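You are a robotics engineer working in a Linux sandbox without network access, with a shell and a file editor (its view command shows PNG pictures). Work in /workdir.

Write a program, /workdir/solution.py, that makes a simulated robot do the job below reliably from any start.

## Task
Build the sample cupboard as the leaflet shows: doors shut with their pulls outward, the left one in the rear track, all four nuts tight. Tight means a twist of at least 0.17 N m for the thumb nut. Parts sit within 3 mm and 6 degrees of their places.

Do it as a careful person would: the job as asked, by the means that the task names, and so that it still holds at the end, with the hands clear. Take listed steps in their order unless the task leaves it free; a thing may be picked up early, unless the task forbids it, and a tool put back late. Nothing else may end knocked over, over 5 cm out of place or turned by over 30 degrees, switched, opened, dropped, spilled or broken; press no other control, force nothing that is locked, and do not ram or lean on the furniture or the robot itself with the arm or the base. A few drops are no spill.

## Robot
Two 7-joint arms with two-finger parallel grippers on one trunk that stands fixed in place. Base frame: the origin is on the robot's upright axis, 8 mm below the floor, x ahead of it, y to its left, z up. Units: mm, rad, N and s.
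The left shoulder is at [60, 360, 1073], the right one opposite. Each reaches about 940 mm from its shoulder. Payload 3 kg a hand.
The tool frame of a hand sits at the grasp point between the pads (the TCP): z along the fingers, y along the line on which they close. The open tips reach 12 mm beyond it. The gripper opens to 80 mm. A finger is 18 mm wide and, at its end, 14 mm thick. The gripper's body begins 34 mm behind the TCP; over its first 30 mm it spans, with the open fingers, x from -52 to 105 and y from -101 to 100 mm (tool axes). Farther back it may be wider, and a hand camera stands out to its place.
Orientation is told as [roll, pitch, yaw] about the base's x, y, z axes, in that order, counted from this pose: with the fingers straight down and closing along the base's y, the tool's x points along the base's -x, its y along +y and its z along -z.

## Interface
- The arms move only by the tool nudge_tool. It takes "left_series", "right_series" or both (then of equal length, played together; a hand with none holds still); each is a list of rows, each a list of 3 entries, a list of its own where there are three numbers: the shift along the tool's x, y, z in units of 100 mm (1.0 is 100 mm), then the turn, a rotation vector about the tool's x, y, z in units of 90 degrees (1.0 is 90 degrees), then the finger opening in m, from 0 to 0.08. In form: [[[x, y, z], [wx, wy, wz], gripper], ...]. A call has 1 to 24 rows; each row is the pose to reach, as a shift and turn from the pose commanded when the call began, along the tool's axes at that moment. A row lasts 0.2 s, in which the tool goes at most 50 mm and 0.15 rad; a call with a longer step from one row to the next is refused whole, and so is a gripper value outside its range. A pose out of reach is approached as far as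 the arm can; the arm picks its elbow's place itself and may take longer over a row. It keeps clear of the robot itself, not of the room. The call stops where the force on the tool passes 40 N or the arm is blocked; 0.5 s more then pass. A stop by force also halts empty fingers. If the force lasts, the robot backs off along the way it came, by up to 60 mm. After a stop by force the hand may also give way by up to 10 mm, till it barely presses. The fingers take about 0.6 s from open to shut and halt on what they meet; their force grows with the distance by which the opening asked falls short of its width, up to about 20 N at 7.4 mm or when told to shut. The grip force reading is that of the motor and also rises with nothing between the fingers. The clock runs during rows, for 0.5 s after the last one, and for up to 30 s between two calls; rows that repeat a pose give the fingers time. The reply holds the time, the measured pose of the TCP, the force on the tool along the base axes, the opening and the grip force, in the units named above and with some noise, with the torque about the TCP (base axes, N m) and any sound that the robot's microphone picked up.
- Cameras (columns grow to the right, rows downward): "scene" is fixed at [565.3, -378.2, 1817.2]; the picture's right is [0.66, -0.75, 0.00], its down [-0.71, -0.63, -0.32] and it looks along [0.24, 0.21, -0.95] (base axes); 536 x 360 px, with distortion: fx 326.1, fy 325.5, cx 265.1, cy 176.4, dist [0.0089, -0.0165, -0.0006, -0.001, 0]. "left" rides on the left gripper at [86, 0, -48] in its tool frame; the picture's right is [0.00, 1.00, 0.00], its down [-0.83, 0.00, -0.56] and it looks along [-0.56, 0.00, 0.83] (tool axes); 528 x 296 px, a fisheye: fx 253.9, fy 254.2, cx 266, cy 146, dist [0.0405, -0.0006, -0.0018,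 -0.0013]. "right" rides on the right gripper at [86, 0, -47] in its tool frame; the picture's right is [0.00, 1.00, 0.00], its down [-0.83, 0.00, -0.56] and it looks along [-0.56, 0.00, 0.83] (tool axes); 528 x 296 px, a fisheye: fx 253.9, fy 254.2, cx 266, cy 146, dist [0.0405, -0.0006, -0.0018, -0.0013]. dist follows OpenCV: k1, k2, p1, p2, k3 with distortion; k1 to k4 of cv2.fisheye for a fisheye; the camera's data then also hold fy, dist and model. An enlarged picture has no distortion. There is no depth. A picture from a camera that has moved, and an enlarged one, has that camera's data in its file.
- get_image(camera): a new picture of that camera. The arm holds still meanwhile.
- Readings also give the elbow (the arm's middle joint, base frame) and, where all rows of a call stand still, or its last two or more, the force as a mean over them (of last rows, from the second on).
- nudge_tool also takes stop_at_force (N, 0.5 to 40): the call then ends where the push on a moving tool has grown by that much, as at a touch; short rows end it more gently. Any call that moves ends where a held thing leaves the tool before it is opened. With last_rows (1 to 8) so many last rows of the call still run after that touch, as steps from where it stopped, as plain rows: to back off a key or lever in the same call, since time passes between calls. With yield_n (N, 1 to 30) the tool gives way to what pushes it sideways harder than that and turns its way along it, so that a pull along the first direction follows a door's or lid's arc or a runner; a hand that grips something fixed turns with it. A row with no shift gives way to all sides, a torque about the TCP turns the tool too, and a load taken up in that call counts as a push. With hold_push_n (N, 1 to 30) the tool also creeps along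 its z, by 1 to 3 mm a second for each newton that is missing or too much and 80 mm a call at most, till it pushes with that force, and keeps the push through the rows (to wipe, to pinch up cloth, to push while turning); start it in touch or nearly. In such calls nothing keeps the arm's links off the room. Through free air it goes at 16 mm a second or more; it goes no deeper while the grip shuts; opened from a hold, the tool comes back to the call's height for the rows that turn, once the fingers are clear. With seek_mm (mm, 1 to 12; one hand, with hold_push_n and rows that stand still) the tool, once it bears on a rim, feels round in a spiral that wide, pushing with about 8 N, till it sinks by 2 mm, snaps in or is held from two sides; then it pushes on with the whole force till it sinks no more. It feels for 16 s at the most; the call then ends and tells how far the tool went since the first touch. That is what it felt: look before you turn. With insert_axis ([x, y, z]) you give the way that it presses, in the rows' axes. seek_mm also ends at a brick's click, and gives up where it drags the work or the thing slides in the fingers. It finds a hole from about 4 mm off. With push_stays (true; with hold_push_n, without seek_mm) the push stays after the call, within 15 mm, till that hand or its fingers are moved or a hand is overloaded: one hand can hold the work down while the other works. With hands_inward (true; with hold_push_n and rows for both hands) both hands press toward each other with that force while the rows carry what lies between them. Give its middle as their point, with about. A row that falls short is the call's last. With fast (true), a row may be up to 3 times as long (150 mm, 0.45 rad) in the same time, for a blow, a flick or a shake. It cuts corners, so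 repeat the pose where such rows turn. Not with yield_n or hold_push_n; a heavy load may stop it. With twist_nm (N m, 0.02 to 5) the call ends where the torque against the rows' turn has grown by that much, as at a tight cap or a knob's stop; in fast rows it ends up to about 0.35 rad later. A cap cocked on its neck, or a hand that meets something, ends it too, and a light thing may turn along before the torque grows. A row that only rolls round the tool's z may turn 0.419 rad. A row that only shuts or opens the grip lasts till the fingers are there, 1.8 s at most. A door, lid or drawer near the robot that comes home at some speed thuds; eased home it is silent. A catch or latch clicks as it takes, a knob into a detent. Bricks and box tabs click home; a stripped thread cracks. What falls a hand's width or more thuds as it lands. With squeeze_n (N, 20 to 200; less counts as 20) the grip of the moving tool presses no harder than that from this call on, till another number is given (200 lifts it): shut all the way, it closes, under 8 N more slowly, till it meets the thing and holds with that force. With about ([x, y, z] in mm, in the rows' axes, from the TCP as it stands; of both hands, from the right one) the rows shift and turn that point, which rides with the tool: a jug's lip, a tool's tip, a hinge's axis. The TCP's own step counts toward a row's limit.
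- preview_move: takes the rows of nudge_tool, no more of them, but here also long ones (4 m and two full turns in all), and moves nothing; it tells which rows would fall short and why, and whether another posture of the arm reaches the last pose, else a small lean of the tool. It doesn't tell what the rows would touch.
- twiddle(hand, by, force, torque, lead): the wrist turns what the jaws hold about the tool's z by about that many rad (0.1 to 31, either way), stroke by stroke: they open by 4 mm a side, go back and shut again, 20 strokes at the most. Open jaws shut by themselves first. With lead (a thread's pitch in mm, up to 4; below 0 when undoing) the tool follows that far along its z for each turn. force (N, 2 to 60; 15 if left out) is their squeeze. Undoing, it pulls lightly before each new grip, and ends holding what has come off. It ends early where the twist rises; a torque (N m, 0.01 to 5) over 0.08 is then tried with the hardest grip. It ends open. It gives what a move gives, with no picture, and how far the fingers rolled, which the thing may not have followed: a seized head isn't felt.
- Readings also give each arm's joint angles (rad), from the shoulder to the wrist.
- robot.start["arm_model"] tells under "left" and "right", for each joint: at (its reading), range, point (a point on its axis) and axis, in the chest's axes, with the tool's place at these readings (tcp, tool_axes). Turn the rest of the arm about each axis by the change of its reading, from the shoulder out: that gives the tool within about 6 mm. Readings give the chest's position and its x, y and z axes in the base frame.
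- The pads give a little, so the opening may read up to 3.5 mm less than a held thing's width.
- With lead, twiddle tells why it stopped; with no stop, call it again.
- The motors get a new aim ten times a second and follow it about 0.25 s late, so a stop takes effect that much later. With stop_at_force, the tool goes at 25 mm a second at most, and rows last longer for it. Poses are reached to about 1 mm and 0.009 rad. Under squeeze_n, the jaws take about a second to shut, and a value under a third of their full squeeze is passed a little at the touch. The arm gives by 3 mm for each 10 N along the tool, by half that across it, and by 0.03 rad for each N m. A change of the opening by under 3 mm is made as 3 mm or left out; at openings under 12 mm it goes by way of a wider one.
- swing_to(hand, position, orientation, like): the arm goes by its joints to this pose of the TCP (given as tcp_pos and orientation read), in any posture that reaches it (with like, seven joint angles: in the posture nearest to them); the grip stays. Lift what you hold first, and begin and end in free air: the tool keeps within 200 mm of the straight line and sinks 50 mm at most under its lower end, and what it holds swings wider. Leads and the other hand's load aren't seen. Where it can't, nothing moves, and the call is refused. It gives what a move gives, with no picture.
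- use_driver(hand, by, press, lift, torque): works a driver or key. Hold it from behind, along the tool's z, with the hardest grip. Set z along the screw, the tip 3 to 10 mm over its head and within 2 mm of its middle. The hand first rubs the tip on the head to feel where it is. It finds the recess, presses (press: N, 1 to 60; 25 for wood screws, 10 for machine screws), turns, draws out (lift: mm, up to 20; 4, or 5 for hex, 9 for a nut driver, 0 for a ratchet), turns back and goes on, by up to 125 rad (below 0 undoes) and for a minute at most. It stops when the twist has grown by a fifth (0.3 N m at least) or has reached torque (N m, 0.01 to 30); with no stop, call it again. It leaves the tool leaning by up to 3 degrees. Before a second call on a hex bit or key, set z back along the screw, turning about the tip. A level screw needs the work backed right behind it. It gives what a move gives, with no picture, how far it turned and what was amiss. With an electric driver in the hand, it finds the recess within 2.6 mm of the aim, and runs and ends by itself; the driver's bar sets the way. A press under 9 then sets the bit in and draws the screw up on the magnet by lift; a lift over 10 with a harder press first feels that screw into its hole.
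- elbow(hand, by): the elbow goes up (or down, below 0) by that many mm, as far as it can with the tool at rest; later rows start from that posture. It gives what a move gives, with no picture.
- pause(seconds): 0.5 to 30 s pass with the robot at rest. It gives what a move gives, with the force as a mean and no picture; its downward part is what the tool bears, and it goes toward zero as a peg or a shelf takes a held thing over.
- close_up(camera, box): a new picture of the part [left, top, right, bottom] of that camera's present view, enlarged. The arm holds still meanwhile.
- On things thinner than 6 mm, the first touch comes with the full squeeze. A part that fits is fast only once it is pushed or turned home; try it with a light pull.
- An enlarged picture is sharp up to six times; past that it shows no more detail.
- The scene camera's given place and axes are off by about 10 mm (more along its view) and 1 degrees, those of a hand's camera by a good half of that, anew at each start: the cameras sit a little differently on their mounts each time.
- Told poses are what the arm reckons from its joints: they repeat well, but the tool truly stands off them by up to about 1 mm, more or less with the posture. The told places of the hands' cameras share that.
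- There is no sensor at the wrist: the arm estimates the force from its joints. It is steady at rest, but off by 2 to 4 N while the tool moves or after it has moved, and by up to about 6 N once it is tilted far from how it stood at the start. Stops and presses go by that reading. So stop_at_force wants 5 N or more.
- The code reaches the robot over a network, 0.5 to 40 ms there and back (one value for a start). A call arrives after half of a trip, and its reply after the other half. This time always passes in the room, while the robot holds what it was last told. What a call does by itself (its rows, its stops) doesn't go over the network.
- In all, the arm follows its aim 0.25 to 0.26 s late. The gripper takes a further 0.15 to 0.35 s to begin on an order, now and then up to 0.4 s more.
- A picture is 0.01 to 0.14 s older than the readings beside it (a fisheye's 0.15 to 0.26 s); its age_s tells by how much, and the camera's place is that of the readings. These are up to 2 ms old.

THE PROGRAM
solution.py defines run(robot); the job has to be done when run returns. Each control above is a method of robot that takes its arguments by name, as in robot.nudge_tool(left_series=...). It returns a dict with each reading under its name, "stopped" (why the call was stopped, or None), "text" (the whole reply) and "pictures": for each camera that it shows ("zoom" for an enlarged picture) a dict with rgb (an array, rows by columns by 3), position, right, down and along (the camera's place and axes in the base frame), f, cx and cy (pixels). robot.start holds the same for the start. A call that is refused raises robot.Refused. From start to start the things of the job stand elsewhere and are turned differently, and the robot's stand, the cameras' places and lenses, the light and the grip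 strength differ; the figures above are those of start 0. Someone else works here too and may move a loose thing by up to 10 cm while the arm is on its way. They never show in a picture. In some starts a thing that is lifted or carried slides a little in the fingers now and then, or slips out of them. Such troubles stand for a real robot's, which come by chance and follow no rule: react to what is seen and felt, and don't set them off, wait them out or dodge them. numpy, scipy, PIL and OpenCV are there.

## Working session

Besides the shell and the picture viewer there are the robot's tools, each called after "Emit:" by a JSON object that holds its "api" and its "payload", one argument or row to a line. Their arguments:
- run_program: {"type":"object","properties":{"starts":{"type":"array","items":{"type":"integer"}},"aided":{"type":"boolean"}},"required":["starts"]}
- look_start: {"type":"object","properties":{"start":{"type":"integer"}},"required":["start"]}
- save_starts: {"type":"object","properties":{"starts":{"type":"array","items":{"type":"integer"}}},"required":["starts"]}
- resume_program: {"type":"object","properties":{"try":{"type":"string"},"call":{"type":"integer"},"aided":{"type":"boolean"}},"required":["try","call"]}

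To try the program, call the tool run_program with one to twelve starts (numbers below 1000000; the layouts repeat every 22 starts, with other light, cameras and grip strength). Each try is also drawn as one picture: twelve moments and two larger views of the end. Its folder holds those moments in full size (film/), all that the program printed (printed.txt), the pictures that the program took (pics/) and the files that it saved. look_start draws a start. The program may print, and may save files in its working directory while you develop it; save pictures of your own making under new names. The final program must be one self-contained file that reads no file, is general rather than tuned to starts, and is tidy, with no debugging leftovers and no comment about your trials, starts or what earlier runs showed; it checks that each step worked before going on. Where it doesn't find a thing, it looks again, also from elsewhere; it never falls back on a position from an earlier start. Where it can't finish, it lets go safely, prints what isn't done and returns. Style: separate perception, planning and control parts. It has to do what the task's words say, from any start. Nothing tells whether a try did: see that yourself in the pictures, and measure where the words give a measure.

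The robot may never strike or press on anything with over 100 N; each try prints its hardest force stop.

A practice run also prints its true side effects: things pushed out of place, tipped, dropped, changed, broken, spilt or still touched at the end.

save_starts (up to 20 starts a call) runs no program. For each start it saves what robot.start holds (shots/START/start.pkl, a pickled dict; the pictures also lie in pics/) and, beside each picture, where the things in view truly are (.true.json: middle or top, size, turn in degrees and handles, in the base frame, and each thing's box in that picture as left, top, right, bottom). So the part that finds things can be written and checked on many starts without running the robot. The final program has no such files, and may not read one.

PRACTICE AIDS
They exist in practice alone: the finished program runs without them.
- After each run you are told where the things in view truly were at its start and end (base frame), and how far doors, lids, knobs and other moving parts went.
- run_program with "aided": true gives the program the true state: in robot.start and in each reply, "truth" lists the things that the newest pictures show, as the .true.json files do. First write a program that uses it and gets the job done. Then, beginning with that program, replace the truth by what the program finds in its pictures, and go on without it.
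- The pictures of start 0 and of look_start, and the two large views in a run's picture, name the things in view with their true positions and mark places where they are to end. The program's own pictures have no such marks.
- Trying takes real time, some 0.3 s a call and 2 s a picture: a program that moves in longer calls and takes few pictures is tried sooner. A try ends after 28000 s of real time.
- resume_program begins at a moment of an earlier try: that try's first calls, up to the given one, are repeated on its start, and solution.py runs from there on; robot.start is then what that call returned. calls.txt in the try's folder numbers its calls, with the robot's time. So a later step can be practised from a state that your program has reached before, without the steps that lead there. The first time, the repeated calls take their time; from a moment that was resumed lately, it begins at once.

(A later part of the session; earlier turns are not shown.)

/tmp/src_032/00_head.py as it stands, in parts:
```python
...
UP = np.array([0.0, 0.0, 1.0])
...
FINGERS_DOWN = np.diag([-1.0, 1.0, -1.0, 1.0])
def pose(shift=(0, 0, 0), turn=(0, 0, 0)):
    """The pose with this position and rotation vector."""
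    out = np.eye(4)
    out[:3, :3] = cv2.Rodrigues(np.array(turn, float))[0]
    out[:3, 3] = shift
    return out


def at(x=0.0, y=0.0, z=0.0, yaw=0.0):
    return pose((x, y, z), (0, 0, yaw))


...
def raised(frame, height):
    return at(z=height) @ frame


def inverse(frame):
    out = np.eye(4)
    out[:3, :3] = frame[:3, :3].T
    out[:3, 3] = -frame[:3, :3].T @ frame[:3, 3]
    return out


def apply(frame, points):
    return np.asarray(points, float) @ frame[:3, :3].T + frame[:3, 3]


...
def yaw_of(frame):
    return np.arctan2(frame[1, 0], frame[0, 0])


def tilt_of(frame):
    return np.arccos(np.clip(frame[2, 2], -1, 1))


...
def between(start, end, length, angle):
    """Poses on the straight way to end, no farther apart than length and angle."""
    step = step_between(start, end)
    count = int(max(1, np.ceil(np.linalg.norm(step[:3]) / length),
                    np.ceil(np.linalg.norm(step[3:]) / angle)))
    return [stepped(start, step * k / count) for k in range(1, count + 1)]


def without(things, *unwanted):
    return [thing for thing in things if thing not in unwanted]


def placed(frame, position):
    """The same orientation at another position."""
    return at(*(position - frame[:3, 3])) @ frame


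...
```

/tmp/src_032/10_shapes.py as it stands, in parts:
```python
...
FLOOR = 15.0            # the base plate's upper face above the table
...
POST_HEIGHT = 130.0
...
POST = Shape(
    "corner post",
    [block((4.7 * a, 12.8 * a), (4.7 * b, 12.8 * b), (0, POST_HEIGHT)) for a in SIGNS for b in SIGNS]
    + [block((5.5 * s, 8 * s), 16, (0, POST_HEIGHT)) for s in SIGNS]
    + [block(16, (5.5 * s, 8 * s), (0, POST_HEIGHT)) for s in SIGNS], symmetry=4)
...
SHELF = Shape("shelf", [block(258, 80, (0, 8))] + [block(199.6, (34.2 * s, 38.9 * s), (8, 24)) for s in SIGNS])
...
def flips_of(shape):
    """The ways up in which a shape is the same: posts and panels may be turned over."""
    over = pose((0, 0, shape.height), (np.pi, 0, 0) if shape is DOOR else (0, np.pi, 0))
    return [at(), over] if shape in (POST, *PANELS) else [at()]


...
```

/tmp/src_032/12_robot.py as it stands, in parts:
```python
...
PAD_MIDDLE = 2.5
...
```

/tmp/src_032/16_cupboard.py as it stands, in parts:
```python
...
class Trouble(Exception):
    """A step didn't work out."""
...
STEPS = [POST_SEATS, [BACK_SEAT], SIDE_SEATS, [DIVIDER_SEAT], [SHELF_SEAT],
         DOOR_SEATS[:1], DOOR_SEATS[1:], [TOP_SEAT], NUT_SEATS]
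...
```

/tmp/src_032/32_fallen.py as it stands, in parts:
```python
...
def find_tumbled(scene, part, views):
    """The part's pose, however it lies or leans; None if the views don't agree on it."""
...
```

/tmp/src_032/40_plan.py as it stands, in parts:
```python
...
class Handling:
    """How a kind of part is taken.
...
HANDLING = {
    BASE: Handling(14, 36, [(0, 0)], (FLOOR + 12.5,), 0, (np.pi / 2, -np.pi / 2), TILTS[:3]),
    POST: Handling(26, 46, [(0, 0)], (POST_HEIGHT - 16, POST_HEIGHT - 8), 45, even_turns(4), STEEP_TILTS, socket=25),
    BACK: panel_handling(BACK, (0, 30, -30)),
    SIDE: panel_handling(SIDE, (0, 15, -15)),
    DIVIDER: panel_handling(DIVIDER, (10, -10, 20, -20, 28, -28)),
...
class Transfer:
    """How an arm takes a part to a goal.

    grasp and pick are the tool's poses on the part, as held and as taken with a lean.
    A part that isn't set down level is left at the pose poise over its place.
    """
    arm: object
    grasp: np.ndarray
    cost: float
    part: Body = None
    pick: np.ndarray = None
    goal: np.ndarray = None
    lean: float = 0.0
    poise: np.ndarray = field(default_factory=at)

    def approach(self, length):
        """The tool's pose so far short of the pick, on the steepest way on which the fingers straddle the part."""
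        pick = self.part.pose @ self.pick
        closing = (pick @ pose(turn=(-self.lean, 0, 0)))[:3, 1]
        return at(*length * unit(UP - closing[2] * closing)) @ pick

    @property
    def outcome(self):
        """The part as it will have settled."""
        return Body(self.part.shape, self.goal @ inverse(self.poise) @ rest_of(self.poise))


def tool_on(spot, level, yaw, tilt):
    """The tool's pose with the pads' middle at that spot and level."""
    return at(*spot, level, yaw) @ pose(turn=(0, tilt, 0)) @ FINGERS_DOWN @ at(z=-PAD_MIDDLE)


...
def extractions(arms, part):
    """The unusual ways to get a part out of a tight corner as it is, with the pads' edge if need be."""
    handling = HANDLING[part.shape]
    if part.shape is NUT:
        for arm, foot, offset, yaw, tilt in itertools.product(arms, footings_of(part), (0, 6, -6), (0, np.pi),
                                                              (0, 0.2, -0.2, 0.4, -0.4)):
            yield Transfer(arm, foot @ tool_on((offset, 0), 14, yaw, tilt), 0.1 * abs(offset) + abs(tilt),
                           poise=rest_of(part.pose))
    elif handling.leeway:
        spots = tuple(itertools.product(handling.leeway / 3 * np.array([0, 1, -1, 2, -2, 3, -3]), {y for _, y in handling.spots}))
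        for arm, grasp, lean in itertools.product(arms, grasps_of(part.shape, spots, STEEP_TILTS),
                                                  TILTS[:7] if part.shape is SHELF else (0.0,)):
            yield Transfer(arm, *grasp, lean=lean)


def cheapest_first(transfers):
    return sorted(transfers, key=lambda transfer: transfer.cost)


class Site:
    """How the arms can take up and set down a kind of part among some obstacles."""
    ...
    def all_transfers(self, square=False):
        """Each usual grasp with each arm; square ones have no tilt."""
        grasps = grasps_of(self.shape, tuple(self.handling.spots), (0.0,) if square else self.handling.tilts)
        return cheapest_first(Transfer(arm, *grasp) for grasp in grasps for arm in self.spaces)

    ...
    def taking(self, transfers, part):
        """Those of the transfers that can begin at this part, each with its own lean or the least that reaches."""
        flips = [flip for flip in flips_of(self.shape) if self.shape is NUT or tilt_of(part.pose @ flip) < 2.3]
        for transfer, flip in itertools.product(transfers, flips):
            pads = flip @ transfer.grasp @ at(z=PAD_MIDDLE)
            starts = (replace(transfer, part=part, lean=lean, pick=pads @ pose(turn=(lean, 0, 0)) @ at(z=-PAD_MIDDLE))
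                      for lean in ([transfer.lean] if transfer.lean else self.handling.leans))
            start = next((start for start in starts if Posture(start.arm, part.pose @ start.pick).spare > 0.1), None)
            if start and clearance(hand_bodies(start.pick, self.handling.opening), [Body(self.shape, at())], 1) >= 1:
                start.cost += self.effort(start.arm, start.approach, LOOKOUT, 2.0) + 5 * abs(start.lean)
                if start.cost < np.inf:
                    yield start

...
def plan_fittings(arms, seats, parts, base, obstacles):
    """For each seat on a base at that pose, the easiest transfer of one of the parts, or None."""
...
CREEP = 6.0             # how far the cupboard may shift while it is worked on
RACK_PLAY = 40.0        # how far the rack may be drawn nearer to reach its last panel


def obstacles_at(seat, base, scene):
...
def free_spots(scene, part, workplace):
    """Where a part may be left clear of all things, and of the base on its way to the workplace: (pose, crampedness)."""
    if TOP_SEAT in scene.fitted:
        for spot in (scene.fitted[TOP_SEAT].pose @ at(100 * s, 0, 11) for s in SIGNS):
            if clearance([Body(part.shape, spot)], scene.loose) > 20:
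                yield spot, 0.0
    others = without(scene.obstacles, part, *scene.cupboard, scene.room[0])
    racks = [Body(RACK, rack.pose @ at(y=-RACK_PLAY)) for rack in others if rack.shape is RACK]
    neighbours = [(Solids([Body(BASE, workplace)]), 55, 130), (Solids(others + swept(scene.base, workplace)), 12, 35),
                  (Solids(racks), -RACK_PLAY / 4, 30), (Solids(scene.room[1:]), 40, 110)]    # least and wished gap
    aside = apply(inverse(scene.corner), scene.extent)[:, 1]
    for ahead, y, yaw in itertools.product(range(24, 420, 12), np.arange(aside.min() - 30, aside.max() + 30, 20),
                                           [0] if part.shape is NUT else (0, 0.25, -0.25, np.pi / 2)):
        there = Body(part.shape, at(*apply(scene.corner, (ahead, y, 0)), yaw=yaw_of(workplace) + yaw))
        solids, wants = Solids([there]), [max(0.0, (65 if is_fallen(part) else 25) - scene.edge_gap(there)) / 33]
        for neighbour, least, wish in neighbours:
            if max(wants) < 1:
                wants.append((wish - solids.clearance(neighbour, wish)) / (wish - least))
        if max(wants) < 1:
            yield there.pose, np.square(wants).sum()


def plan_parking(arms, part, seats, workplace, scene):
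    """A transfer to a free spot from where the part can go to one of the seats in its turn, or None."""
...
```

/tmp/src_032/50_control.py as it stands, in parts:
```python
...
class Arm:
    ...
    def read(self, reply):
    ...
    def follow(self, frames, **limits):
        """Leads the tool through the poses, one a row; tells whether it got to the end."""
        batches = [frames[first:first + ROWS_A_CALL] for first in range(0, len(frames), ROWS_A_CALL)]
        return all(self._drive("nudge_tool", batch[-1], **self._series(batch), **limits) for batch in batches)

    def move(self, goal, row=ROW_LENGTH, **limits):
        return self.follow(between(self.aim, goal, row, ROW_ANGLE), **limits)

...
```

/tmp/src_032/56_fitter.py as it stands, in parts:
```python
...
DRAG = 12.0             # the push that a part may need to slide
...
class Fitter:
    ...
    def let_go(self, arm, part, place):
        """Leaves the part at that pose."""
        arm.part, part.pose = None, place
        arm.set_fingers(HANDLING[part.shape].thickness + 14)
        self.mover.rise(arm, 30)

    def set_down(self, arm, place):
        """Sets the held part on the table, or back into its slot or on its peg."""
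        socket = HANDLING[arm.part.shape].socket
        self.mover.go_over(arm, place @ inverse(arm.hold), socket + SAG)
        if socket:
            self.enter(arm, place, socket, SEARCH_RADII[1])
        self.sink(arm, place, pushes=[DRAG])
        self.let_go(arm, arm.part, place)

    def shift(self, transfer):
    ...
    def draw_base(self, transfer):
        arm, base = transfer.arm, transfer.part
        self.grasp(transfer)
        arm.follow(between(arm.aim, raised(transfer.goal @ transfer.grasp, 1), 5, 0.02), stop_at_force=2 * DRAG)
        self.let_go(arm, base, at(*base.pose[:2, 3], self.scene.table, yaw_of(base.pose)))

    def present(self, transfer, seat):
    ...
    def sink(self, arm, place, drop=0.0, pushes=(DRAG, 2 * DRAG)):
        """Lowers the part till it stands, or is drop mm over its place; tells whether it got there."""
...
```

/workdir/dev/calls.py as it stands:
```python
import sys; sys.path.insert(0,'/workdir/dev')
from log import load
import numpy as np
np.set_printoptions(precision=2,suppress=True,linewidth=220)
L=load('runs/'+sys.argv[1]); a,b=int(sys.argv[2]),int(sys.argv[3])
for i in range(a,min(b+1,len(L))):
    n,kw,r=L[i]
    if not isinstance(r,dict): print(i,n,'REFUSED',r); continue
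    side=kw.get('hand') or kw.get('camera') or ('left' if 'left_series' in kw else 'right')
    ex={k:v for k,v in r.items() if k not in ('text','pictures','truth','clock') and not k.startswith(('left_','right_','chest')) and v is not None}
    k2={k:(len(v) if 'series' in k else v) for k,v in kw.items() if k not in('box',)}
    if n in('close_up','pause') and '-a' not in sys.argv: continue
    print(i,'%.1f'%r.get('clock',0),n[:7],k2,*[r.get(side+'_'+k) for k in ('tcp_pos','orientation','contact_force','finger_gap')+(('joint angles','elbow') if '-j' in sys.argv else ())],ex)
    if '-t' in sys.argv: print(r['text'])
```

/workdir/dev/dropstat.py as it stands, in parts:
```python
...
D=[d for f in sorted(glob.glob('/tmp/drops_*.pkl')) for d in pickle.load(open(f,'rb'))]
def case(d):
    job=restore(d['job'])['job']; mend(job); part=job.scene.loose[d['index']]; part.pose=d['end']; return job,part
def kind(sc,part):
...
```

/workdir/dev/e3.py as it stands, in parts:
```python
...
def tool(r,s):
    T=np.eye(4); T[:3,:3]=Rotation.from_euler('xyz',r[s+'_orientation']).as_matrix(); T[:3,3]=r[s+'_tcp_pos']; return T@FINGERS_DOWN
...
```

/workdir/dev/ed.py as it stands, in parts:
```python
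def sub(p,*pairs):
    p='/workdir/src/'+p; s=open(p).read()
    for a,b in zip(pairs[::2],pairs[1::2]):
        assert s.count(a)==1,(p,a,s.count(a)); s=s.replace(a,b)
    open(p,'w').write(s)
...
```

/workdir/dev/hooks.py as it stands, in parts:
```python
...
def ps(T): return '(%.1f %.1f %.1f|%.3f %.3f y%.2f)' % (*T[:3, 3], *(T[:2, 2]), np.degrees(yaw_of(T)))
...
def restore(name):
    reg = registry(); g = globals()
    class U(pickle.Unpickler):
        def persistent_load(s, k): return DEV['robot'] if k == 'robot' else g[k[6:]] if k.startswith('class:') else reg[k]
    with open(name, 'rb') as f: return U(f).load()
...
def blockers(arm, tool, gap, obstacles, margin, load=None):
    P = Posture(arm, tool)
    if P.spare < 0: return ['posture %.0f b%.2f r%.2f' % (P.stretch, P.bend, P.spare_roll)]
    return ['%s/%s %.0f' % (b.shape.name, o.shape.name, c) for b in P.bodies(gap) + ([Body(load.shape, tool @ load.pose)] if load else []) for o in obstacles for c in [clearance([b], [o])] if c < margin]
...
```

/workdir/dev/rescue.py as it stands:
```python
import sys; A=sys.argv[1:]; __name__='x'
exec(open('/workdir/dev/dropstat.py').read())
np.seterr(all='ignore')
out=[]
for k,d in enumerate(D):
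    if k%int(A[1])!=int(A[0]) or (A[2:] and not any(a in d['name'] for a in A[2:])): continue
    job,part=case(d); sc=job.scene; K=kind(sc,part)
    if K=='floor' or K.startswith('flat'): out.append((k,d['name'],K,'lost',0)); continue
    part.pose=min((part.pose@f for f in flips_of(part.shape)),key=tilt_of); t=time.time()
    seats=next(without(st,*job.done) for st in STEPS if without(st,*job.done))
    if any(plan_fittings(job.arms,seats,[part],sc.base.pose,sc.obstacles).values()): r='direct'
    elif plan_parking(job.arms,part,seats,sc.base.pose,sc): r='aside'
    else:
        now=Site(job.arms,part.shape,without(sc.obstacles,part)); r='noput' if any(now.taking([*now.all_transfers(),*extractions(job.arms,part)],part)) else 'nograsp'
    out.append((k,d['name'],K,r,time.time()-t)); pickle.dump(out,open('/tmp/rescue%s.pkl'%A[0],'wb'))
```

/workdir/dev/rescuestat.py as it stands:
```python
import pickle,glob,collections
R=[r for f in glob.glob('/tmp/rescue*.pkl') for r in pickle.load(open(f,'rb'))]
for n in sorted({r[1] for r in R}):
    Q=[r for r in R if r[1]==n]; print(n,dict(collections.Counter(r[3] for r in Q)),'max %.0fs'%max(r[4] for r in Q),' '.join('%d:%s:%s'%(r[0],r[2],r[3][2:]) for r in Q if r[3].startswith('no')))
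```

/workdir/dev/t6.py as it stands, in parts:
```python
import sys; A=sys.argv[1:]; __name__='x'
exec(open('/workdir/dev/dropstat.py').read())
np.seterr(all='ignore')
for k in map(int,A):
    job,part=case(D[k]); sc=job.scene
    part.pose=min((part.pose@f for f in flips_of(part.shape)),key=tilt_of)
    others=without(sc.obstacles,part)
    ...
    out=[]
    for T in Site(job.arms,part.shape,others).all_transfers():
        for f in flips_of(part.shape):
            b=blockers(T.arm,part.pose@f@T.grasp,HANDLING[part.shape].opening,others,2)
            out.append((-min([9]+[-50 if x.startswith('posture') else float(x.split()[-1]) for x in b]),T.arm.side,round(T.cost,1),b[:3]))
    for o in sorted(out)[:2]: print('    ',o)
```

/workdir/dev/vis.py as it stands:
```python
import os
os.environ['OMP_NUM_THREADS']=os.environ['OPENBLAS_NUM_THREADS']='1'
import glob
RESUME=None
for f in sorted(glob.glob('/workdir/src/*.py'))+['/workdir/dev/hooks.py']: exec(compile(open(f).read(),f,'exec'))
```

View /tmp/a.png

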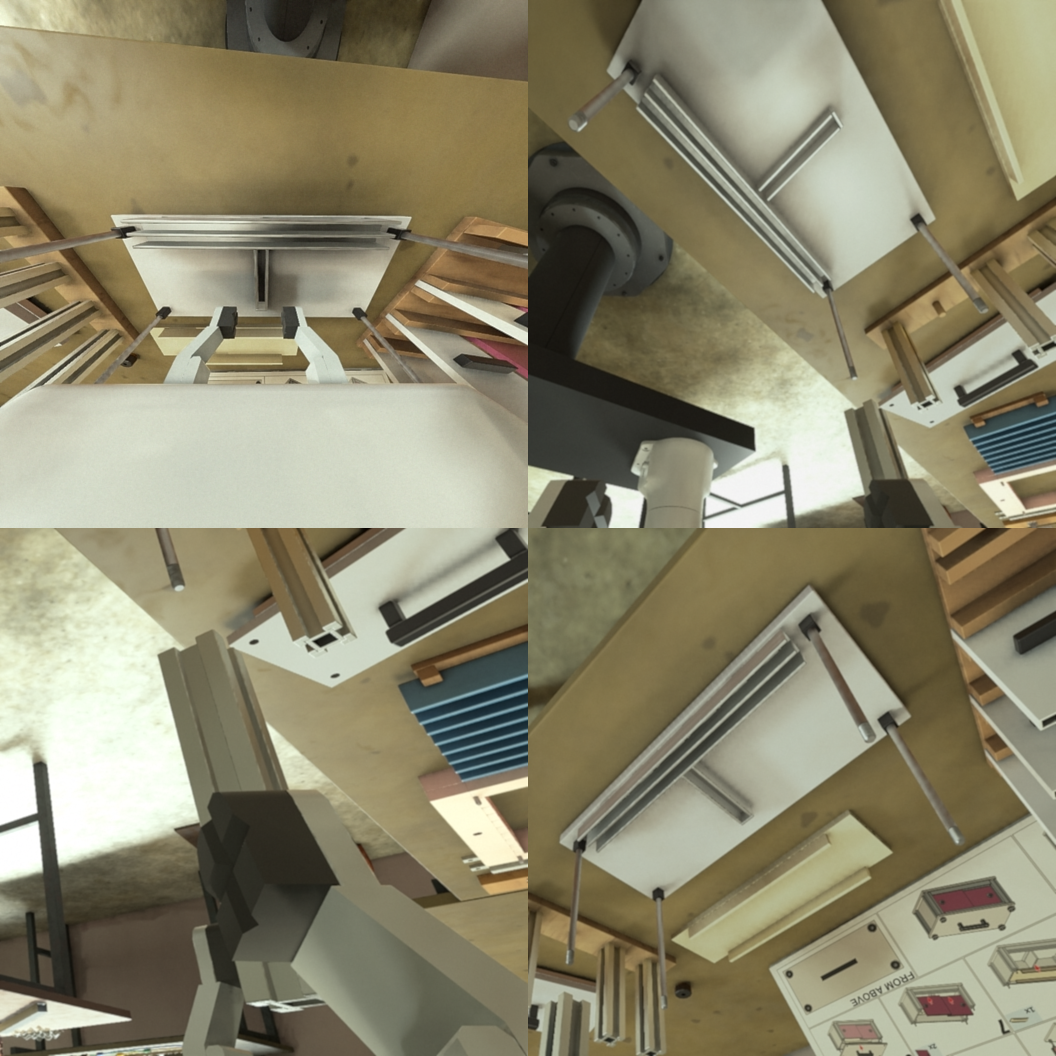

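```bash
cd /workdir && for p in '018*' '024*' '030*' '032*'; do python3 dev/stops.py "$p" | cut -c1-200; done; cat dev/stops.py; python3 dev/calls.py 032_start170 183 183 -t | tail -32 | cut -c1-250 | head -14
```

```text
018_start145 154 {'left_series': 14} row 14  [311.8, 279.0, 1183.0] [-0.9, -1.2, 0.3] | take thumb nut rig | TROUBLE the left arm was stopped on its 
018_start145 193 {'left_series': 18} row 17  [358.4, 228.7, 1179.8] [0.9, 1.0, 1.3] | take thumb nut rig | TROUBLE the left arm was stopped on its 
018_start145 207 {'left_series': 18} row 18  [330.0, 257.0, 1179.0] [-0.3, -0.7, 0.3] | take thumb nut rig | TROUBLE the left arm was stopped on its 
018_start145 213 {'left_series': 3} row 3 ( [328.8, 259.3, 1182.1] [-0.3, 0.6, 0.2] | take thumb nut rig | end
030_start157 160 {'left_series': 3} row 1 ( [697.2, 224.0, 760.6] [-0.4, -1.7, 0.2] | take base left 0.2 | gripped 15.0 [-1.2 -1.3  0.2]
030_start157 165 {'left_series': 3} row 2 ( [585.5, 198.1, 760.3] [-0.4, -0.6, 1.8] | take base left 0.2 | == front left post
030_start159 168 {'right_series': 20, 'stop_at_force': 24.0} row 3 ( [572.5, -191.9, 761.4] [-2.1, 1.3, 1.9] | take base right 0. | aside (721.2 -264.2 732.2|-0.001 0.002 y
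030_start160 210 {'left_series': 2} row 1 ( [486.4, 124.1, 778.6] [0.2, 0.8, 2.4] | take base left 0.3 | TROUBLE the left hand can't rise advance
030_start161 174 {'left_series': 3} row 1 ( [629.6, 81.3, 772.7] [0.6, -0.6, 0.3] | take base left 0.2 | gripped 14.8 [0.  1.6 1.8]
030_start161 177 {'left_series': 20, 'stop_at_force': 24.0} row 2 ( [626.8, 80.6, 771.5] [-1.2, -1.4, 0.4] | take base left 0.2 | == front left post
030_start164 165 {'left_series': 20, 'stop_at_force': 24.0} row 4 ( [648.9, 155.8, 778.0] [-1.0, -0.4, -0.6] | take base left 0.2 | aside (800.0 152.0 748.8|0.000 0.000 y-7
030_start164 166 {'left_series': 3} row 2 ( [649.8, 156.2, 778.1] [-0.5, 0.1, -0.2] | take base left 0.2 | aside (800.0 152.0 748.8|0.000 0.000 y-7
030_start164 199 {'left_series': 10, 'stop_at_force': 12.0} row 10  [649.2, 156.5, 778.0] [-0.4, 0.9, -0.9] | take base left 0.2 | TROUBLE the fingers met something over t
030_start164 217 {'left_series': 9, 'stop_at_force': 12.0} row 9 ( [650.0, 156.5, 778.1] [-0.8, 0.0, -0.9] | take base left 0.2 | TROUBLE the fingers met something over t
030_start164 236 {'left_series': 3} row 1 ( [649.9, 156.1, 778.9] [-1.1, 0.7, -3.3] | take base left 0.2 | gripped 14.8 [-1.4 -0.1 -3.2]
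030_start165 142 {'left_series': 3} row 1 ( [655.2, 216.0, 775.2] [0.4, -1.3, 3.8] | take base left 0.2 | gripped 14.7 [-2.2  2.3  1.4]
030_start165 145 {'left_series': 20, 'stop_at_force': 24.0} row 17  [583.4, 212.9, 775.2] [-0.7, -0.4, 0.9] | take base left 0.2 | == front left post
032_start170 144 {'right_series': 3} row 1 ( [784.0, -537.8, 747.6] [-0.1, -0.4, 1.4] | take thumb nut rig | aside (492.0 -324.3 733.8|-0.000 -0.000 
032_start170 183 {'right_series': 20, 'stop_at_force': 24.0} row 8 ( [640.3, -178.7, 763.3] [-0.2, 0.4, 1.7] | take base right 0. | == front right post
import sys,glob,re; sys.path.insert(0,'/workdir/dev')
from log import load
for d in sorted(glob.glob('/workdir/runs/'+sys.argv[1])):
    L=load(d); D=[(int(l[1:].split()[0]),l.split('] ',1)[1].strip()) for l in open(d+'/dbg.txt') if re.match(r'\[\d+ \d+s',l)]
    for i,(n,kw,r) in enumerate(L):
        if isinstance(r,dict) and r.get('stopped') and ('passed its limit' in r['stopped'] or 'blocked' in r['stopped']):
            s=kw.get('hand') or ('left' if 'left_series' in kw else 'right')
            print(d[-12:],i,{k:(len(v) if 'series' in k else v) for k,v in kw.items() if k not in('like','orientation','position')},r['stopped'][11:18],r[s+'_tcp_pos'],r[s+'_contact_force'],'|',([t for k,t in D if k<i and t.startswith('take')] or [''])[-1][:18],'|',([t for k,t in D if k>=i] or [''])[0][:40])
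183 259.3 nudge_t {'right_series': 20, 'stop_at_force': 24.0} [640.3, -178.7, 763.3] [0.002, 0.148, -0.185] [-0.2, 0.4, 1.7] 14.8 {'stopped': 'stopped in row 8 (right hand): the force on the tool passed its limit at 40 N (the readings are from after 
clock: 259.3
left_tcp_pos: [309.6, 280.0, 1183.3]
left_orientation: [-0.003, 0.002, 0.002]
left_contact_force: [0.9, 1.4, 0.1]
left_moment: [-0.18, 0.09, 0.06]
left_finger_gap: 38.4
left_grip_force: 0.0
left_joint angles: [0.281, -0.962, 0.017, 2.567, 0.017, 1.538, 0.291]
left_elbow: [-144.0, 418.1, 1321.0]
right_tcp_pos: [640.3, -178.7, 763.3]
right_orientation: [0.002, 0.148, -0.185]
right_contact_force: [-0.2, 0.4, 1.7]
right_moment: [-0.09, -0.26, -0.09]
```

```bash
cd /workdir && python3 - <<'E'
exec(open('/workdir/dev/ed.py').read())
sub('40_plan.py','(FLOOR + 12.5,)','(FLOOR + 14.5,)')
sub('56_fitter.py','''        self.sink(arm, place, pushes=[DRAG])
''','''        self.sink(arm, place, pushes=[DRAG])
        arm.move(placed(arm.aim, arm.tool[:3, 3] + UP))
''','''        arm.follow(between(arm.aim, raised(transfer.goal @ transfer.grasp, 1), 5, 0.02), stop_at_force=2 * DRAG)
        self.let_go(arm, base, at(*base.pose[:2, 3], self.scene.table, yaw_of(base.pose)))
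''','''        arrived = arm.follow(between(arm.aim, raised(transfer.goal @ transfer.grasp, 1), 5, 0.02), stop_at_force=2 * DRAG)
        self.let_go(arm, base, at(*base.pose[:2, 3], self.scene.table, yaw_of(base.pose)))
        if not arrived:
            raise Trouble("the base was held up on its way")
''')
E
W=200 dev/d 032_start176 | sed -n '/^253/,/^348/p' | grep -v "tumbled.* 0\.[0-5]" | head -50; ls runs/032_start176/*.pkl | tail -8; python3 dev/calls.py 032_start176 322 332 | cut -c1-200; grep -n "FINGER_TIP =" src/*
```

```text
253 tracked 0.74 [-0.02 -0.4 0.99 -3.09 0.61 0.22]
253 inspected 0.8 [-1.05 0.28 -0.2 2.65 5.4 4.1]
253 == rear right post
253 take corner post right 0.31 (0.0 0.0 116.5|0.000 0.000 y0.00) 0
261 measured corner post 0.79 [-0.22 -1.44 -0.82 0.26 4.97 14.61]
265 gripped 26.0 [0.4 -0.5 -0.9]
266 lifted 26.0 [-0.5 -0.4 -1.1]
269 SLIP (585.9 82.4 957.9|-0.002 0.002 y86.29) (645.9 -310.2 759.1|0.005 0.002 y6.26)
274 tracked 0.67 [0.45 1.23 -0.04 1.5 2.11 2.39]
274 inspected 0.28 [-11.15 0.93 -5.78 23.05 -10.94 -79.84]
276 station right 150 2.3 23
281 station right 225 2.3 22
284 tracked 0.81 [-1.2 0.17 -2.33 1.88 1.4 -2.68]
284 inspected 0.21 [-3.42 -1.26 -1.42 1.3 1.67 -6.89]
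284 TROUBLE the corner post isn't in the cupboard advance>finish>check
292 swivel right 1 1 1
295 station left 0 3.0 23
297 swivel left 4 17 17
303 station left 270 2.9 22
311 station right 0 3.0 15
313 swivel right 3 16 16
318 station right 105 3.2 14
320 tumbled corner post (587.5 2.7 777.2|0.883 -0.423 y65.75) 0.78 0.9
320 tumbled corner post (587.5 2.4 777.1|0.884 -0.420 y65.84) 0.78 0.8
320 tumbled corner post (587.1 2.4 776.8|0.884 -0.421 y177.20) 0.82 0.9
320 tumbled corner post (587.4 2.7 777.3|0.884 -0.422 y-174.43) 0.75 0.8
320 tumbled corner post (587.9 2.7 777.8|0.883 -0.426 y-176.48) 0.76 1.1
320 tumbled corner post (579.7 3.3 777.4|0.887 -0.425 y-62.46) 0.69 -1.4
320 tumbled corner post (580.3 6.1 790.7|0.887 -0.422 y-118.90) 0.61 10.8
320 found corner post (584.4 82.4 762.4|0.000 0.000 y86.10) (587.1 2.4 776.8|0.884 -0.421 y177.20)
320 == rear right post
320 take corner post right 2.75 (1.8 -0.0 115.7|0.717 -0.000 y180.00) 0
324 measured corner post 0.92 [-1.12 0.03 -0.17 4.77 -1.18 36.35]
328 gripped 26.0 [0.5 -1.3 -1.2]
329 lifted 26.0 [-1.2 -1.2 -3.4]
332 SLIP (588.0 1.9 937.4|0.886 -0.418 y-174.22) (587.2 2.4 775.7|0.887 -0.417 y-174.31)
332 TROUBLE the corner post slipped out of the fingers advance>fill>insert>present>go><genexpr>>try_to_go>travel>follow><genexpr>>_drive>check_hold
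338 station right 0 3.1 20
342 station right 90 3.2 19
344 tumbled corner post (593.8 7.7 794.1|0.788 -0.612 y53.77) 0.72 1.6
344 tumbled corner post (594.6 8.9 789.3|0.763 -0.630 y54.63) 0.69 4.6
344 tumbled corner post (626.0 -16.9 794.2|0.793 -0.606 y43.67) 0.6 -0.7
344 found corner post (587.2 2.4 775.7|0.887 -0.417 y-174.31) (593.8 7.7 794.1|0.788 -0.612 y53.77)
344 TROUBLE no arm can bring the rear left post to its place advance>fill>plan
348 TROUBLE no arm can bring the rear left post to its place advance>fill>plan
runs/032_start176/measure_0216.pkl
runs/032_start176/measure_0261.pkl
runs/032_start176/measure_0324.pkl
runs/032_start176/sight_0237.pkl
runs/032_start176/tumbled_0305.pkl
runs/032_start176/tumbled_0313.pkl
runs/032_start176/tumbled_0320.pkl
runs/032_start176/tumbled_0344.pkl
322 465.8 nudge_t {'right_series': 18} [687.2, -51.0, 856.5] [0.094, 0.569, -0.377] [-0.3, -1.3, -0.9] 46.1 {"right joints allow a turn about the tool's z of": [1.571, -4.538]}
325 467.9 nudge_t {'right_series': 1} [687.3, -50.9, 845.8] [0.134, 0.56, -0.344] [-0.4, -1.0, -1.5] 46.1 {"right joints allow a turn about the tool's z of": [1.571, -4.538]}
326 470.2 nudge_t {'right_series': 9, 'stop_at_force': 12.0} [689.1, -45.5, 800.6] [0.142, 0.565, -0.341] [-0.1, -1.6, -1.2] 46.1 {"right joints allow a turn about the tool's z of": [1.571, -4.538]}
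327 471.8 nudge_t {'right_series': 3} [689.2, -45.4, 800.5] [0.141, 0.564, -0.341] [0.6, -1.5, -1.5] 26.0 {"right joints allow a turn about the tool's z of": [1.571, -4.538]}
328 472.5 nudge_t {'right_series': 1} [689.2, -45.4, 800.5] [0.141, 0.564, -0.341] [0.5, -1.3, -1.2] 26.0 {"right joints allow a turn about the tool's z of": [1.571, -4.538]}
329 474.9 nudge_t {'right_series': 9, 'stop_at_force': 24.0} [689.1, -46.2, 845.4] [0.141, 0.564, -0.341] [-1.2, -1.2, -3.4] 26.0 {"right joints allow a turn about the tool's z of": [1.571, -4.538]}
330 475.6 nudge_t {'right_series': 1} [689.2, -46.2, 845.3] [0.141, 0.564, -0.341] [-1.0, -1.4, -3.3] 26.0 {"right joints allow a turn about the tool's z of": [1.571, -4.538]}
331 0.0 preview {'right_series': 20} None None None None {'every row is in reach': ''}
332 476.9 nudge_t {'right_series': 20} [690.1, -46.6, 962.5] [0.14, 0.562, -0.342] [-0.5, -1.9, -2.3] 0.0 {'stopped': 'stopped in row 4 (right hand): the held thing left the tool; the commanded pose i
src/12_robot.py:5:FINGER_TIP = 10.0       # how far the pads reach beyond the TCP
```

```bash
cd /workdir && grep -n "def is_fallen" -A4 src/*.py && sed -n '/^def extractions/,/^def cheapest/p' src/40_plan.py && python3 - <<'E'
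exec(open('/workdir/dev/ed.py').read())
sub('40_plan.py','''    POST: Handling(26, 46, [(0, 0)], (POST_HEIGHT - 16, POST_HEIGHT - 8), 45,''','''    POST: Handling(26, 40, [(0, 0)], POST_HEIGHT - np.array([16, 8, 32]), 45,''',
'''    elif handling.leeway:
''','''    elif part.shape is POST:
        for arm, offset, yaw, tilt, short in itertools.product(arms, range(-55, 56, 11), handling.yaws, (0, 0.35, -0.35), (0, 8)):
            grasp = tool_on((0, 0), POST_HEIGHT / 2 + offset, yaw, np.pi / 2 + tilt) @ at(z=-short)
            yield Transfer(arm, grasp, abs(offset) / 50 + abs(tilt) + short / 20)
    else:
''',
'''    aside = apply(inverse(scene.corner), scene.extent)[:, 1]
''','''    aside = apply(inverse(scene.corner), scene.extent)[:, 1]
    rest = LYING_POST if part.shape is POST and tilt_of(part.pose) > 0.8 else at()
''',
'''yaw=yaw_of(workplace) + yaw))
''','''yaw=yaw_of(workplace) + yaw) @ rest)
''',
'''RACK_PLAY = 40.0        # how far the rack may be drawn nearer to reach its last panel
''','''RACK_PLAY = 40.0        # how far the rack may be drawn nearer to reach its last panel
LYING_POST = pose((-POST_HEIGHT / 2, 0, POST.high[0]), (0, np.pi / 2, 0))
''')
E
python3 build.py; mkdir -p /tmp/old; mv /tmp/rescue*.pkl /tmp/old; (timeout 570 python3 dev/rescue.py 0 5 post & timeout 570 python3 dev/rescue.py 1 5 post; wait); python3 dev/rescuestat.py
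```

```text
src/10_shapes.py:240:def is_fallen(part):
src/10_shapes.py-241-    return part.shape is NUT and rest_of(part.pose) is not NUT_RESTS[0]
src/10_shapes.py-242-
src/10_shapes.py-243-
src/10_shapes.py-244-# How the kit comes: each group's first member carries the others.
def extractions(arms, part):
    """The unusual ways to get a part out of a tight corner as it is, with the pads' edge if need be."""
    handling = HANDLING[part.shape]
    if part.shape is NUT:
        for arm, foot, offset, yaw, tilt in itertools.product(arms, footings_of(part), (0, 6, -6), (0, np.pi),
                                                              (0, 0.2, -0.2, 0.4, -0.4)):
            yield Transfer(arm, foot @ tool_on((offset, 0), 14, yaw, tilt), 0.1 * abs(offset) + abs(tilt),
                           poise=rest_of(part.pose))
    elif handling.leeway:
        spots = tuple(itertools.product(handling.leeway / 3 * np.array([0, 1, -1, 2, -2, 3, -3]), {y for _, y in handling.spots}))
        for arm, grasp, lean in itertools.product(arms, grasps_of(part.shape, spots, STEEP_TILTS),
                                                  TILTS[:7] if part.shape is SHELF else (0.0,)):
            yield Transfer(arm, *grasp, lean=lean)


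def cheapest_first(transfers):
2974 lines
corner post {'direct': 37, 'nograsp': 9, 'aside': 6, 'lost': 3, 'noput': 1} max 284s 80:tilt1.6@table:grasp 140:tilt1.6@table:grasp 205:tilt1.6@table:grasp 210:tilt1.6@base:grasp 280:tilt1.6@base:grasp 330:tilt1.6@table:grasp 405:tilt1.6@base:grasp 535:tilt1.6@table:grasp 281:tilt0.0@table:grasp 346:tilt1.6@table:put
```

```bash
cd /workdir && sed -i 's/for T in Site(job.arms,part.shape,others).all_transfers():/for T in [*Site(job.arms,part.shape,others).all_transfers(),*extractions(job.arms,part)]:/; s/for o in sorted(out)\[:2\]/for o in sorted(out)[:1]/' dev/t6.py && python3 dev/t6.py 80 140 205 210 280 330 405 535 281; sed -n 1,45p src/12_robot.py; cat src/14_solids.py; sed -n '/^BASE = /,/^POST = /p' src/10_shapes.py
```

```text
80 tilt1.6@table (580.3 -128.9 759.4|-0.420 -0.908 y-24.81) edge 131 [('base', 3), ('stand', 0), ('table', 0)]
     (-9, 'right', 0.9, [])
140 tilt1.6@table (463.5 -142.0 745.0|-0.191 -0.982 y168.97) edge 49 [('table', 0)]
     (-2.0, 'left', 0.4, ['fingers/base 2'])
205 tilt1.6@table (601.3 -6.7 762.4|-0.108 0.994 y-11.59) edge 163 [('base', 10), ('table', 0)]
     (2.0, 'left', 0.4, ['fingers/base -2', 'palm/base -1'])
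210 tilt1.6@base (472.5 67.0 777.2|0.570 -0.821 y34.78) edge 47 [('base', 0), ('corner post', 5), ('stand', 21), ('table', 15)]
     (6.0, 'left', 0.9, ['fingers/base -6'])
280 tilt1.6@base (689.2 19.4 771.0|-0.592 -0.806 y148.82) edge 141 [('base', 0), ('corner post', 20), ('table', 16)]
     (-1.0, 'left', np.float64(2.3), ['fingers/base 1', 'palm/shelf 1', 'camera/corner post 1'])
330 tilt1.6@table (663.6 266.1 748.5|-0.847 -0.514 y94.41) edge 33 [('base', 0), ('corner post', 9), ('table', 0)]
     (4.0, 'left', 1.5, ['palm/corner post -4'])
405 tilt1.6@base (628.1 -74.4 757.8|0.393 -0.919 y-158.92) edge 54 [('base', 0), ('table', 15)]
     (0.0, 'left', 1.1, ['fingers/base -0'])
535 tilt1.6@table (674.7 230.0 759.2|0.208 -0.978 y11.99) edge 179 [('base', 7), ('table', 0)]
     (2.0, 'left', 0.4, ['fingers/base -2'])
281 tilt0.0@table (714.3 -83.1 753.6|-0.001 0.145 y-131.37) edge 231 [('base', 5), ('corner post', 0), ('stand', 0), ('table', 9)]
     (4.0, 'left', np.float64(0.5), ['fingers/corner post -4', 'palm/base -4'])
# ======================================================================
# The robot's shapes
# ======================================================================

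FINGER_TIP = 10.0       # how far the pads reach beyond the TCP
PAD_MIDDLE = 2.5
PAD_REAR = -5.3
WRIST_TO_TCP = 207.0
WRIST_OFFSET = 88.0
ELBOW_OFFSET = 82.5
UPPER_ARM_LENGTH = 316.0
FOREARM_LENGTH = 384.0
ELBOW_SIZE = 128.0      # the elbow's middle keeps at least so far from a wall

PALM = Shape("palm", [block(48, 203, (-66, -33.5)), block(64, 203, (-105, -60)), block((-53, 0), 90, (-100, -44))],
             rods=[(0, 0, 48, -WRIST_TO_TCP - 95, -70)])
CAMERA = Shape("camera", [block((20, 106), 64, (-95, -33.5))], rods=[(45, 45 * s, 24, -150, -100) for s in SIGNS])
# Seen from the wrist, the elbow lies towards -z and the other arm towards +y.
WRIST = Shape("wrist", rods=[(0, 0, 52, -135, 65)])
FOREARM = Shape("forearm", rods=[(0, 90, 42, -270, 40), (0, 45, 52, -330, -130), (0, 0, 62, -FOREARM_LENGTH - 60, -150)])
UPPER_ARM = Shape("upper arm", rods=[(0, 0, 90, 0, UPPER_ARM_LENGTH + 90)])


@cache
def fingers(gap):
    return Shape("fingers", [block(width, (s * (gap / 2 + inner), s * (gap / 2 + outer)), z) for s in SIGNS
                             for width, inner, outer, z in ((18, 0, 14, (PAD_REAR, FINGER_TIP)),
                                                            (20, 7, 21, (-14, -5)), (22, 7, 27, (-34, -14)))])


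@cache
def finger_marks(gap):
    """The edges of the fingertips that the hand's own camera sees clearly."""
    lines = [((9, 1, FINGER_TIP), (9, 13, FINGER_TIP)), ((9, 9.1, PAD_REAR), (9, 9.1, 9)),
             ((9, 14, PAD_REAR), (9, 14, 8)), ((-9, 0, PAD_REAR), (-9, 7, PAD_REAR)),
             ((9, 0, PAD_REAR), (9, 8, PAD_REAR))]
    return Shape("finger marks", [block(1, 1, (-60, -59))],
                 lines=[[(x, s * (gap / 2 + y), z) for x, y, z in line] for s in SIGNS for line in lines])


class Chain:
    """An arm's joints, from the model that the robot tells."""

    def __init__(self, model, chest, tool):
        self.zero, self.tool = np.array(model["at"]), tool
class Solids:
    """The solids of some bodies as rounded boxes, for measuring clearances."""

    def __init__(self, bodies):
        self.centres = np.concatenate([apply(b.pose, b.shape.solids.mean(1)) for b in bodies])
        self.axes = np.concatenate([np.broadcast_to(b.pose[:3, :3].T, (len(b.shape.solids), 3, 3)) for b in bodies])
        self.radii = np.concatenate([b.shape.rounding for b in bodies])
        sizes = np.concatenate([b.shape.solids[:, 1] - b.shape.solids[:, 0] for b in bodies])
        self.halves = sizes / 2 - self.radii[:, None]
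        self.reach = (np.abs(self.axes) * self.halves[:, :, None]).sum(1) + self.radii[:, None]

    def nearest(self, chosen, points):
        """The point of each chosen box that is nearest to a point."""
        axes, centres, halves = self.axes[chosen], self.centres[chosen], self.halves[chosen]
        local = np.einsum("nij,nj->ni", axes, points - centres).clip(-halves, halves)
        return centres + np.einsum("nij,ni->nj", axes, local)

    def clearance(self, other, enough=40.0):
        """The least gap to the other solids, below zero where they overlap, and enough at the most."""
        apart = np.abs(self.centres[:, None] - other.centres) - self.reach[:, None] - other.reach
        mine, theirs = np.nonzero((apart < enough).all(2))
        if not len(mine):
            return enough
        there = other.centres[theirs]
        for _ in range(3):
            here = self.nearest(mine, there)
            there = other.nearest(theirs, here)
        crossed = np.cross(self.axes[mine][:, :, None], other.axes[theirs][:, None]).reshape(-1, 9, 3)
        ways = np.concatenate([self.axes[mine], other.axes[theirs], crossed, (there - here)[:, None]], axis=1)
        ways = unit(ways + 1e-6 * UP)
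        gaps = np.abs(np.einsum("nkj,nj->nk", ways, other.centres[theirs] - self.centres[mine]))
        for solids, chosen in ((self, mine), (other, theirs)):
            gaps -= (np.abs(ways @ solids.axes[chosen].transpose(0, 2, 1)) * solids.halves[chosen][:, None]).sum(2)
            gaps -= solids.radii[chosen][:, None]
        return min(enough, gaps.max(1).min())


def clearance(bodies, others, enough=40.0):
    return Solids(bodies).clearance(Solids(others), enough) if bodies and others else enough


BASE = Shape(
    "base",
    [block(299.7, 139.7, (3.7, FLOOR))]
    + [block(around(x, 9.7), around(y, 9.7), (FLOOR, FLOOR + 14)) for x, y in ROD_PLACES]
    + [block(241.8, around(y, 1.95), (FLOOR, FLOOR + 20)) for y in (-66.6, -55, -43.4)]
    + [block(around(6 * s, 1.95), (-43, 40.5), (FLOOR, FLOOR + 15)) for s in SIGNS]
    + [block(13.95, (40.5, 42.4), (FLOOR, FLOOR + 15))],
    rods=[(x, y, 2.95, FLOOR + 14, ROD_TIP - 1.5) for x, y in ROD_PLACES],
    rings=[((x, y, ROD_TIP - 0.3), 2.0, 2) for x, y in ROD_PLACES], symmetry=1)
POST = Shape(
```

```bash
cd /workdir && python3 - <<'E'
exec(open('/workdir/dev/ed.py').read())
sub('40_plan.py','''    grasp and pick are the tool's poses on the part, as held and as taken with a lean.
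    A part that isn't set down level is left at the pose poise over its place.
''','''    grasp and pick are the tool's poses on the part, as held and as taken: with a lean, or so
    many mm aside. A part that isn't set down level is left at the pose poise over its place.
''','''    lean: float = 0.0
    poise''','''    lean: float = 0.0
    aside: float = 0.0
    poise''','''pose(turn=(lean, 0, 0)) @ at(z=-PAD_MIDDLE))
                      for lean''','''pose(turn=(lean, 0, 0)) @ at(0, transfer.aside, -PAD_MIDDLE))
                      for lean''',
'''        for arm, offset, yaw, tilt, short in itertools.product(arms, range(-55, 56, 11), handling.yaws, (0, 0.35, -0.35), (0, 8)):
            grasp = tool_on((0, 0), POST_HEIGHT / 2 + offset, yaw, np.pi / 2 + tilt) @ at(z=-short)
            yield Transfer(arm, grasp, abs(offset) / 50 + abs(tilt) + short / 20)
''','''        for arm, offset, yaw, tilt, short, aside in itertools.product(arms, range(-55, 56, 11), handling.yaws,
                                                                      (0, 0.35, -0.35), (0, 6, 12), (0, 5.5, -5.5)):
            grasp = tool_on((0, 0), POST_HEIGHT / 2 + offset, yaw, np.pi / 2 + tilt) @ at(z=-short)
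            yield Transfer(arm, grasp, abs(offset) / 50 + abs(tilt) + (short + abs(aside)) / 20, aside=aside)
''')
E
python3 build.py; rm /tmp/rescue*.pkl; cat > dev/t7.py <<'E'
import sys; A=sys.argv[1:]; __name__='x'
exec(open('/workdir/dev/dropstat.py').read())
np.seterr(all='ignore')
for k in A:
    if k.isdigit(): job,part=case(D[int(k)]); sc=job.scene
    else:
        d=restore('runs/032_start176/tumbled_0344.pkl'); job=restore('runs/032_start176/job_0253.pkl')['job']; sc=d['scene']; part=d['part']; part.pose=find_tumbled(sc,part,d['views'])
    part.pose=min((part.pose@f for f in flips_of(part.shape)),key=tilt_of); t=time.time()
    seats=next(without(st,*job.done) for st in STEPS if without(st,*job.done))
    now=Site(job.arms,part.shape,without(sc.obstacles,part)); n=len(list(now.taking([*now.all_transfers(),*extractions(job.arms,part)],part))); t1=time.time()-t
    r='direct' if any(plan_fittings(job.arms,seats,[part],sc.base.pose,sc.obstacles).values()) else 'aside' if plan_parking(job.arms,part,seats,sc.base.pose,sc) else 'none'
    print(k,kind(sc,part),n,r,'%.0f %.0f s'%(t1,time.time()-t),flush=True)
E
(timeout 570 python3 dev/t7.py r176 80 140 205 210 346 & timeout 570 python3 dev/t7.py 280 330 405 535 281 466 471; wait)
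```

```text
2976 lines
280 tilt1.6@base 0 none 4 9 s
r176 tilt1.6@base 418 direct 5 7 s
330 tilt1.6@table 0 none 3 11 s
405 tilt1.6@base 6 aside 3 75 s
535 tilt1.6@table 0 none 3 9 s
281 tilt0.0@table 0 none 2 5 s
80 tilt1.6@table 9 aside 4 132 s
140 tilt1.6@table 129 aside 4 172 s
466 tilt1.6@table 80 aside 4 209 s
471 tilt1.6@stand 121 aside 3 177 s
205 tilt1.6@table 23 aside 4 221 s
210 tilt1.6@base 0 none 4 10 s
```

```bash
cd /workdir && cat > dev/t8.py <<'E'
import sys; A=sys.argv[1:]; __name__='x'
exec(open('/workdir/dev/dropstat.py').read())
np.seterr(all='ignore')
for k in A:
    job,part=case(D[int(k)]); sc=job.scene
    part.pose=min((part.pose@f for f in flips_of(part.shape)),key=tilt_of); t=time.time()
    seats=next(without(st,*job.done) for st in STEPS if without(st,*job.done))
    others=without(sc.obstacles,part)
    now=Site(job.arms,part.shape,others); u=list(now.taking(now.all_transfers(),part)); x=cheapest_first(now.taking(extractions(job.arms,part),part))
    print(k,kind(sc,part),'rel',ps(inverse(sc.base.pose)@part.pose),'usual',len(u),'extra',len(x),[(t.arm.side,ps(t.grasp@FINGERS_DOWN),round(t.lean,2)) for t in (u+x)[:2]])
    out=[]
    for T in [*now.all_transfers(),*(extractions(job.arms,part) if not x else ())]:
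        for f in flips_of(part.shape):
            b=blockers(T.arm,part.pose@f@T.grasp,HANDLING[part.shape].opening,others,2)
            out.append((-min([9]+[-50 if x.startswith('posture') else float(x.split()[-1]) for x in b]),T.arm.side,round(float(T.cost),1),b[:3]))
    print('    ',sorted(out)[0], 'spots',len(list(free_spots(sc,part,sc.base.pose))) if part.shape is SHELF else '',flush=True)
E
(timeout 570 python3 dev/t8.py 175 245 575 311 & timeout 570 python3 dev/t8.py 170 500 236 25 416 56 550 546 315 445 580 296 85 40 316 > /tmp/o2; wait; cat /tmp/o2)
```

```text
175 tilt0.0@table rel (-94.5 170.0 -2.5|-0.000 0.000 y-177.85) usual 1 extra 15 [('right', '(70.4 -36.5 24.5|0.149 0.000 y0.00)', np.float64(0.16)), ('left', '(90.4 36.5 20.5|0.149 -0.000 y180.00)', np.float64(0.0))]
     (9.0, 'right', 0.6, ['palm/leaflet -9']) spots 206
245 tilt0.0-high@base rel (0.1 -0.2 83.3|0.000 -0.000 y179.79) usual 12 extra 152 [('right', '(0.0 36.5 20.5|0.000 0.000 y180.00)', np.float64(-0.44)), ('left', '(-0.4 36.5 20.5|-0.149 0.000 y0.00)', np.float64(0.32))]
     (3.0, 'left', 0.3, ['palm/back panel -3']) spots 122
575 tilt0.0-high@base rel (1.6 -0.1 83.3|0.000 0.000 y-179.75) usual 2 extra 137 [('left', '(-0.4 36.5 20.5|-0.149 0.000 y0.00)', np.float64(0.44)), ('left', '(-0.4 36.5 24.5|-0.149 0.000 y0.00)', np.float64(0.44))]
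     (3.0, 'left', 0.3, ['palm/back panel -3']) spots 76
311 tilt0.0-high@base rel (-0.8 -0.7 83.3|-0.000 -0.000 y-179.66) usual 7 extra 156 [('left', '(-0.4 36.5 20.5|-0.149 0.000 y0.00)', np.float64(0.4)), ('left', '(19.6 36.5 20.5|-0.149 0.000 y0.00)', np.float64(0.4))]
     (3.0, 'left', 0.3, ['palm/back panel -3']) spots 27
170 up@base rel (14.7 0.1 19.0|1.000 0.009 y-89.51) usual 0 extra 0 []
     (50, 'left', 0.0, ['posture 668 b1.31 r-0.11']) spots 
500 up@base rel (82.9 -2.3 19.0|-1.000 -0.012 y90.69) usual 0 extra 0 []
     (28.0, 'left', 6.0, ['fingers/base 2', 'fingers/table -23', 'palm/base -15']) spots 
236 up@base rel (15.2 -2.9 19.0|1.000 0.008 y-89.52) usual 0 extra 0 []
     (25.0, 'left', 5.5, ['fingers/base 2', 'fingers/table -24', 'palm/base -16']) spots 
25 up-spun@base rel (-179.5 10.2 61.2|0.967 0.255 y-75.60) usual 0 extra 0 []
     (-1.0, 'left', 5.2, ['palm/corner post 2', 'palm/side panel 1']) spots 
416 up@rack rel (-335.3 189.1 8.5|-0.002 -0.000 y11.48) usual 0 extra 0 []
     (6.0, 'left', 1.5, ['fingers/door -6']) spots 
56 up@table rel (-165.9 2.9 -1.9|0.067 -0.006 y-95.39) usual 0 extra 0 []
     (8.0, 'left', 1.5, ['fingers/corner post -3', 'fingers/side panel -8', 'palm/base -7']) spots 
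550 lean.5@rack rel (-388.8 200.3 25.6|0.055 -0.435 y7.36) usual 0 extra 0 []
     (3.0, 'left', 1.5, ['fingers/door -3', 'palm/side panel -1']) spots 
546 lean.5@rack rel (-388.5 200.4 25.6|0.055 -0.435 y7.36) usual 0 extra 0 []
     (3.0, 'left', 1.5, ['fingers/door -3', 'palm/side panel -2']) spots 
315 lean.5@rack rel (-418.5 -21.6 26.2|0.118 -0.437 y15.21) usual 0 extra 0 []
     (3.0, 'left', 1.7, ['fingers/door -3']) spots 
445 lean.5@rack rel (-386.8 57.6 28.2|-0.070 0.434 y9.03) usual 0 extra 0 []
     (50, 'left', 0.0, ['posture 734 b1.81 r0.44']) spots 
580 lean.5@rack rel (-425.4 66.0 24.1|-0.061 0.440 y7.64) usual 0 extra 0 []
     (2.0, 'left', 1.4, ['fingers/door -2']) spots 
296 lean.5@table rel (-177.8 0.6 0.6|0.287 -0.123 y66.81) usual 0 extra 0 []
     (-0.0, 'left', 1.7, ['palm/corner post 0', 'camera/base -0']) spots 
85 lean1.0@table rel (-55.9 90.2 4.3|-0.177 0.898 y11.28) usual 0 extra 0 []
     (43.0, 'right', 6.5, ['palm/shelf -38', 'palm/leaflet -9', 'palm/table -43']) spots 
40 lean1.0@table rel (-219.8 11.4 1.0|0.429 0.793 y-28.41) usual 0 extra 0 []
     (45.0, 'left', 1.1, ['fingers/thumb nut -5', 'fingers/table -2', 'palm/base -5']) spots 
316 lean1.0@table rel (-430.1 115.5 5.0|0.191 -0.879 y12.83) usual 0 extra 0 []
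     (27.0, 'left', 1.7, ['fingers/rack -4', 'palm/door -27', 'palm/rack -27']) spots 
```

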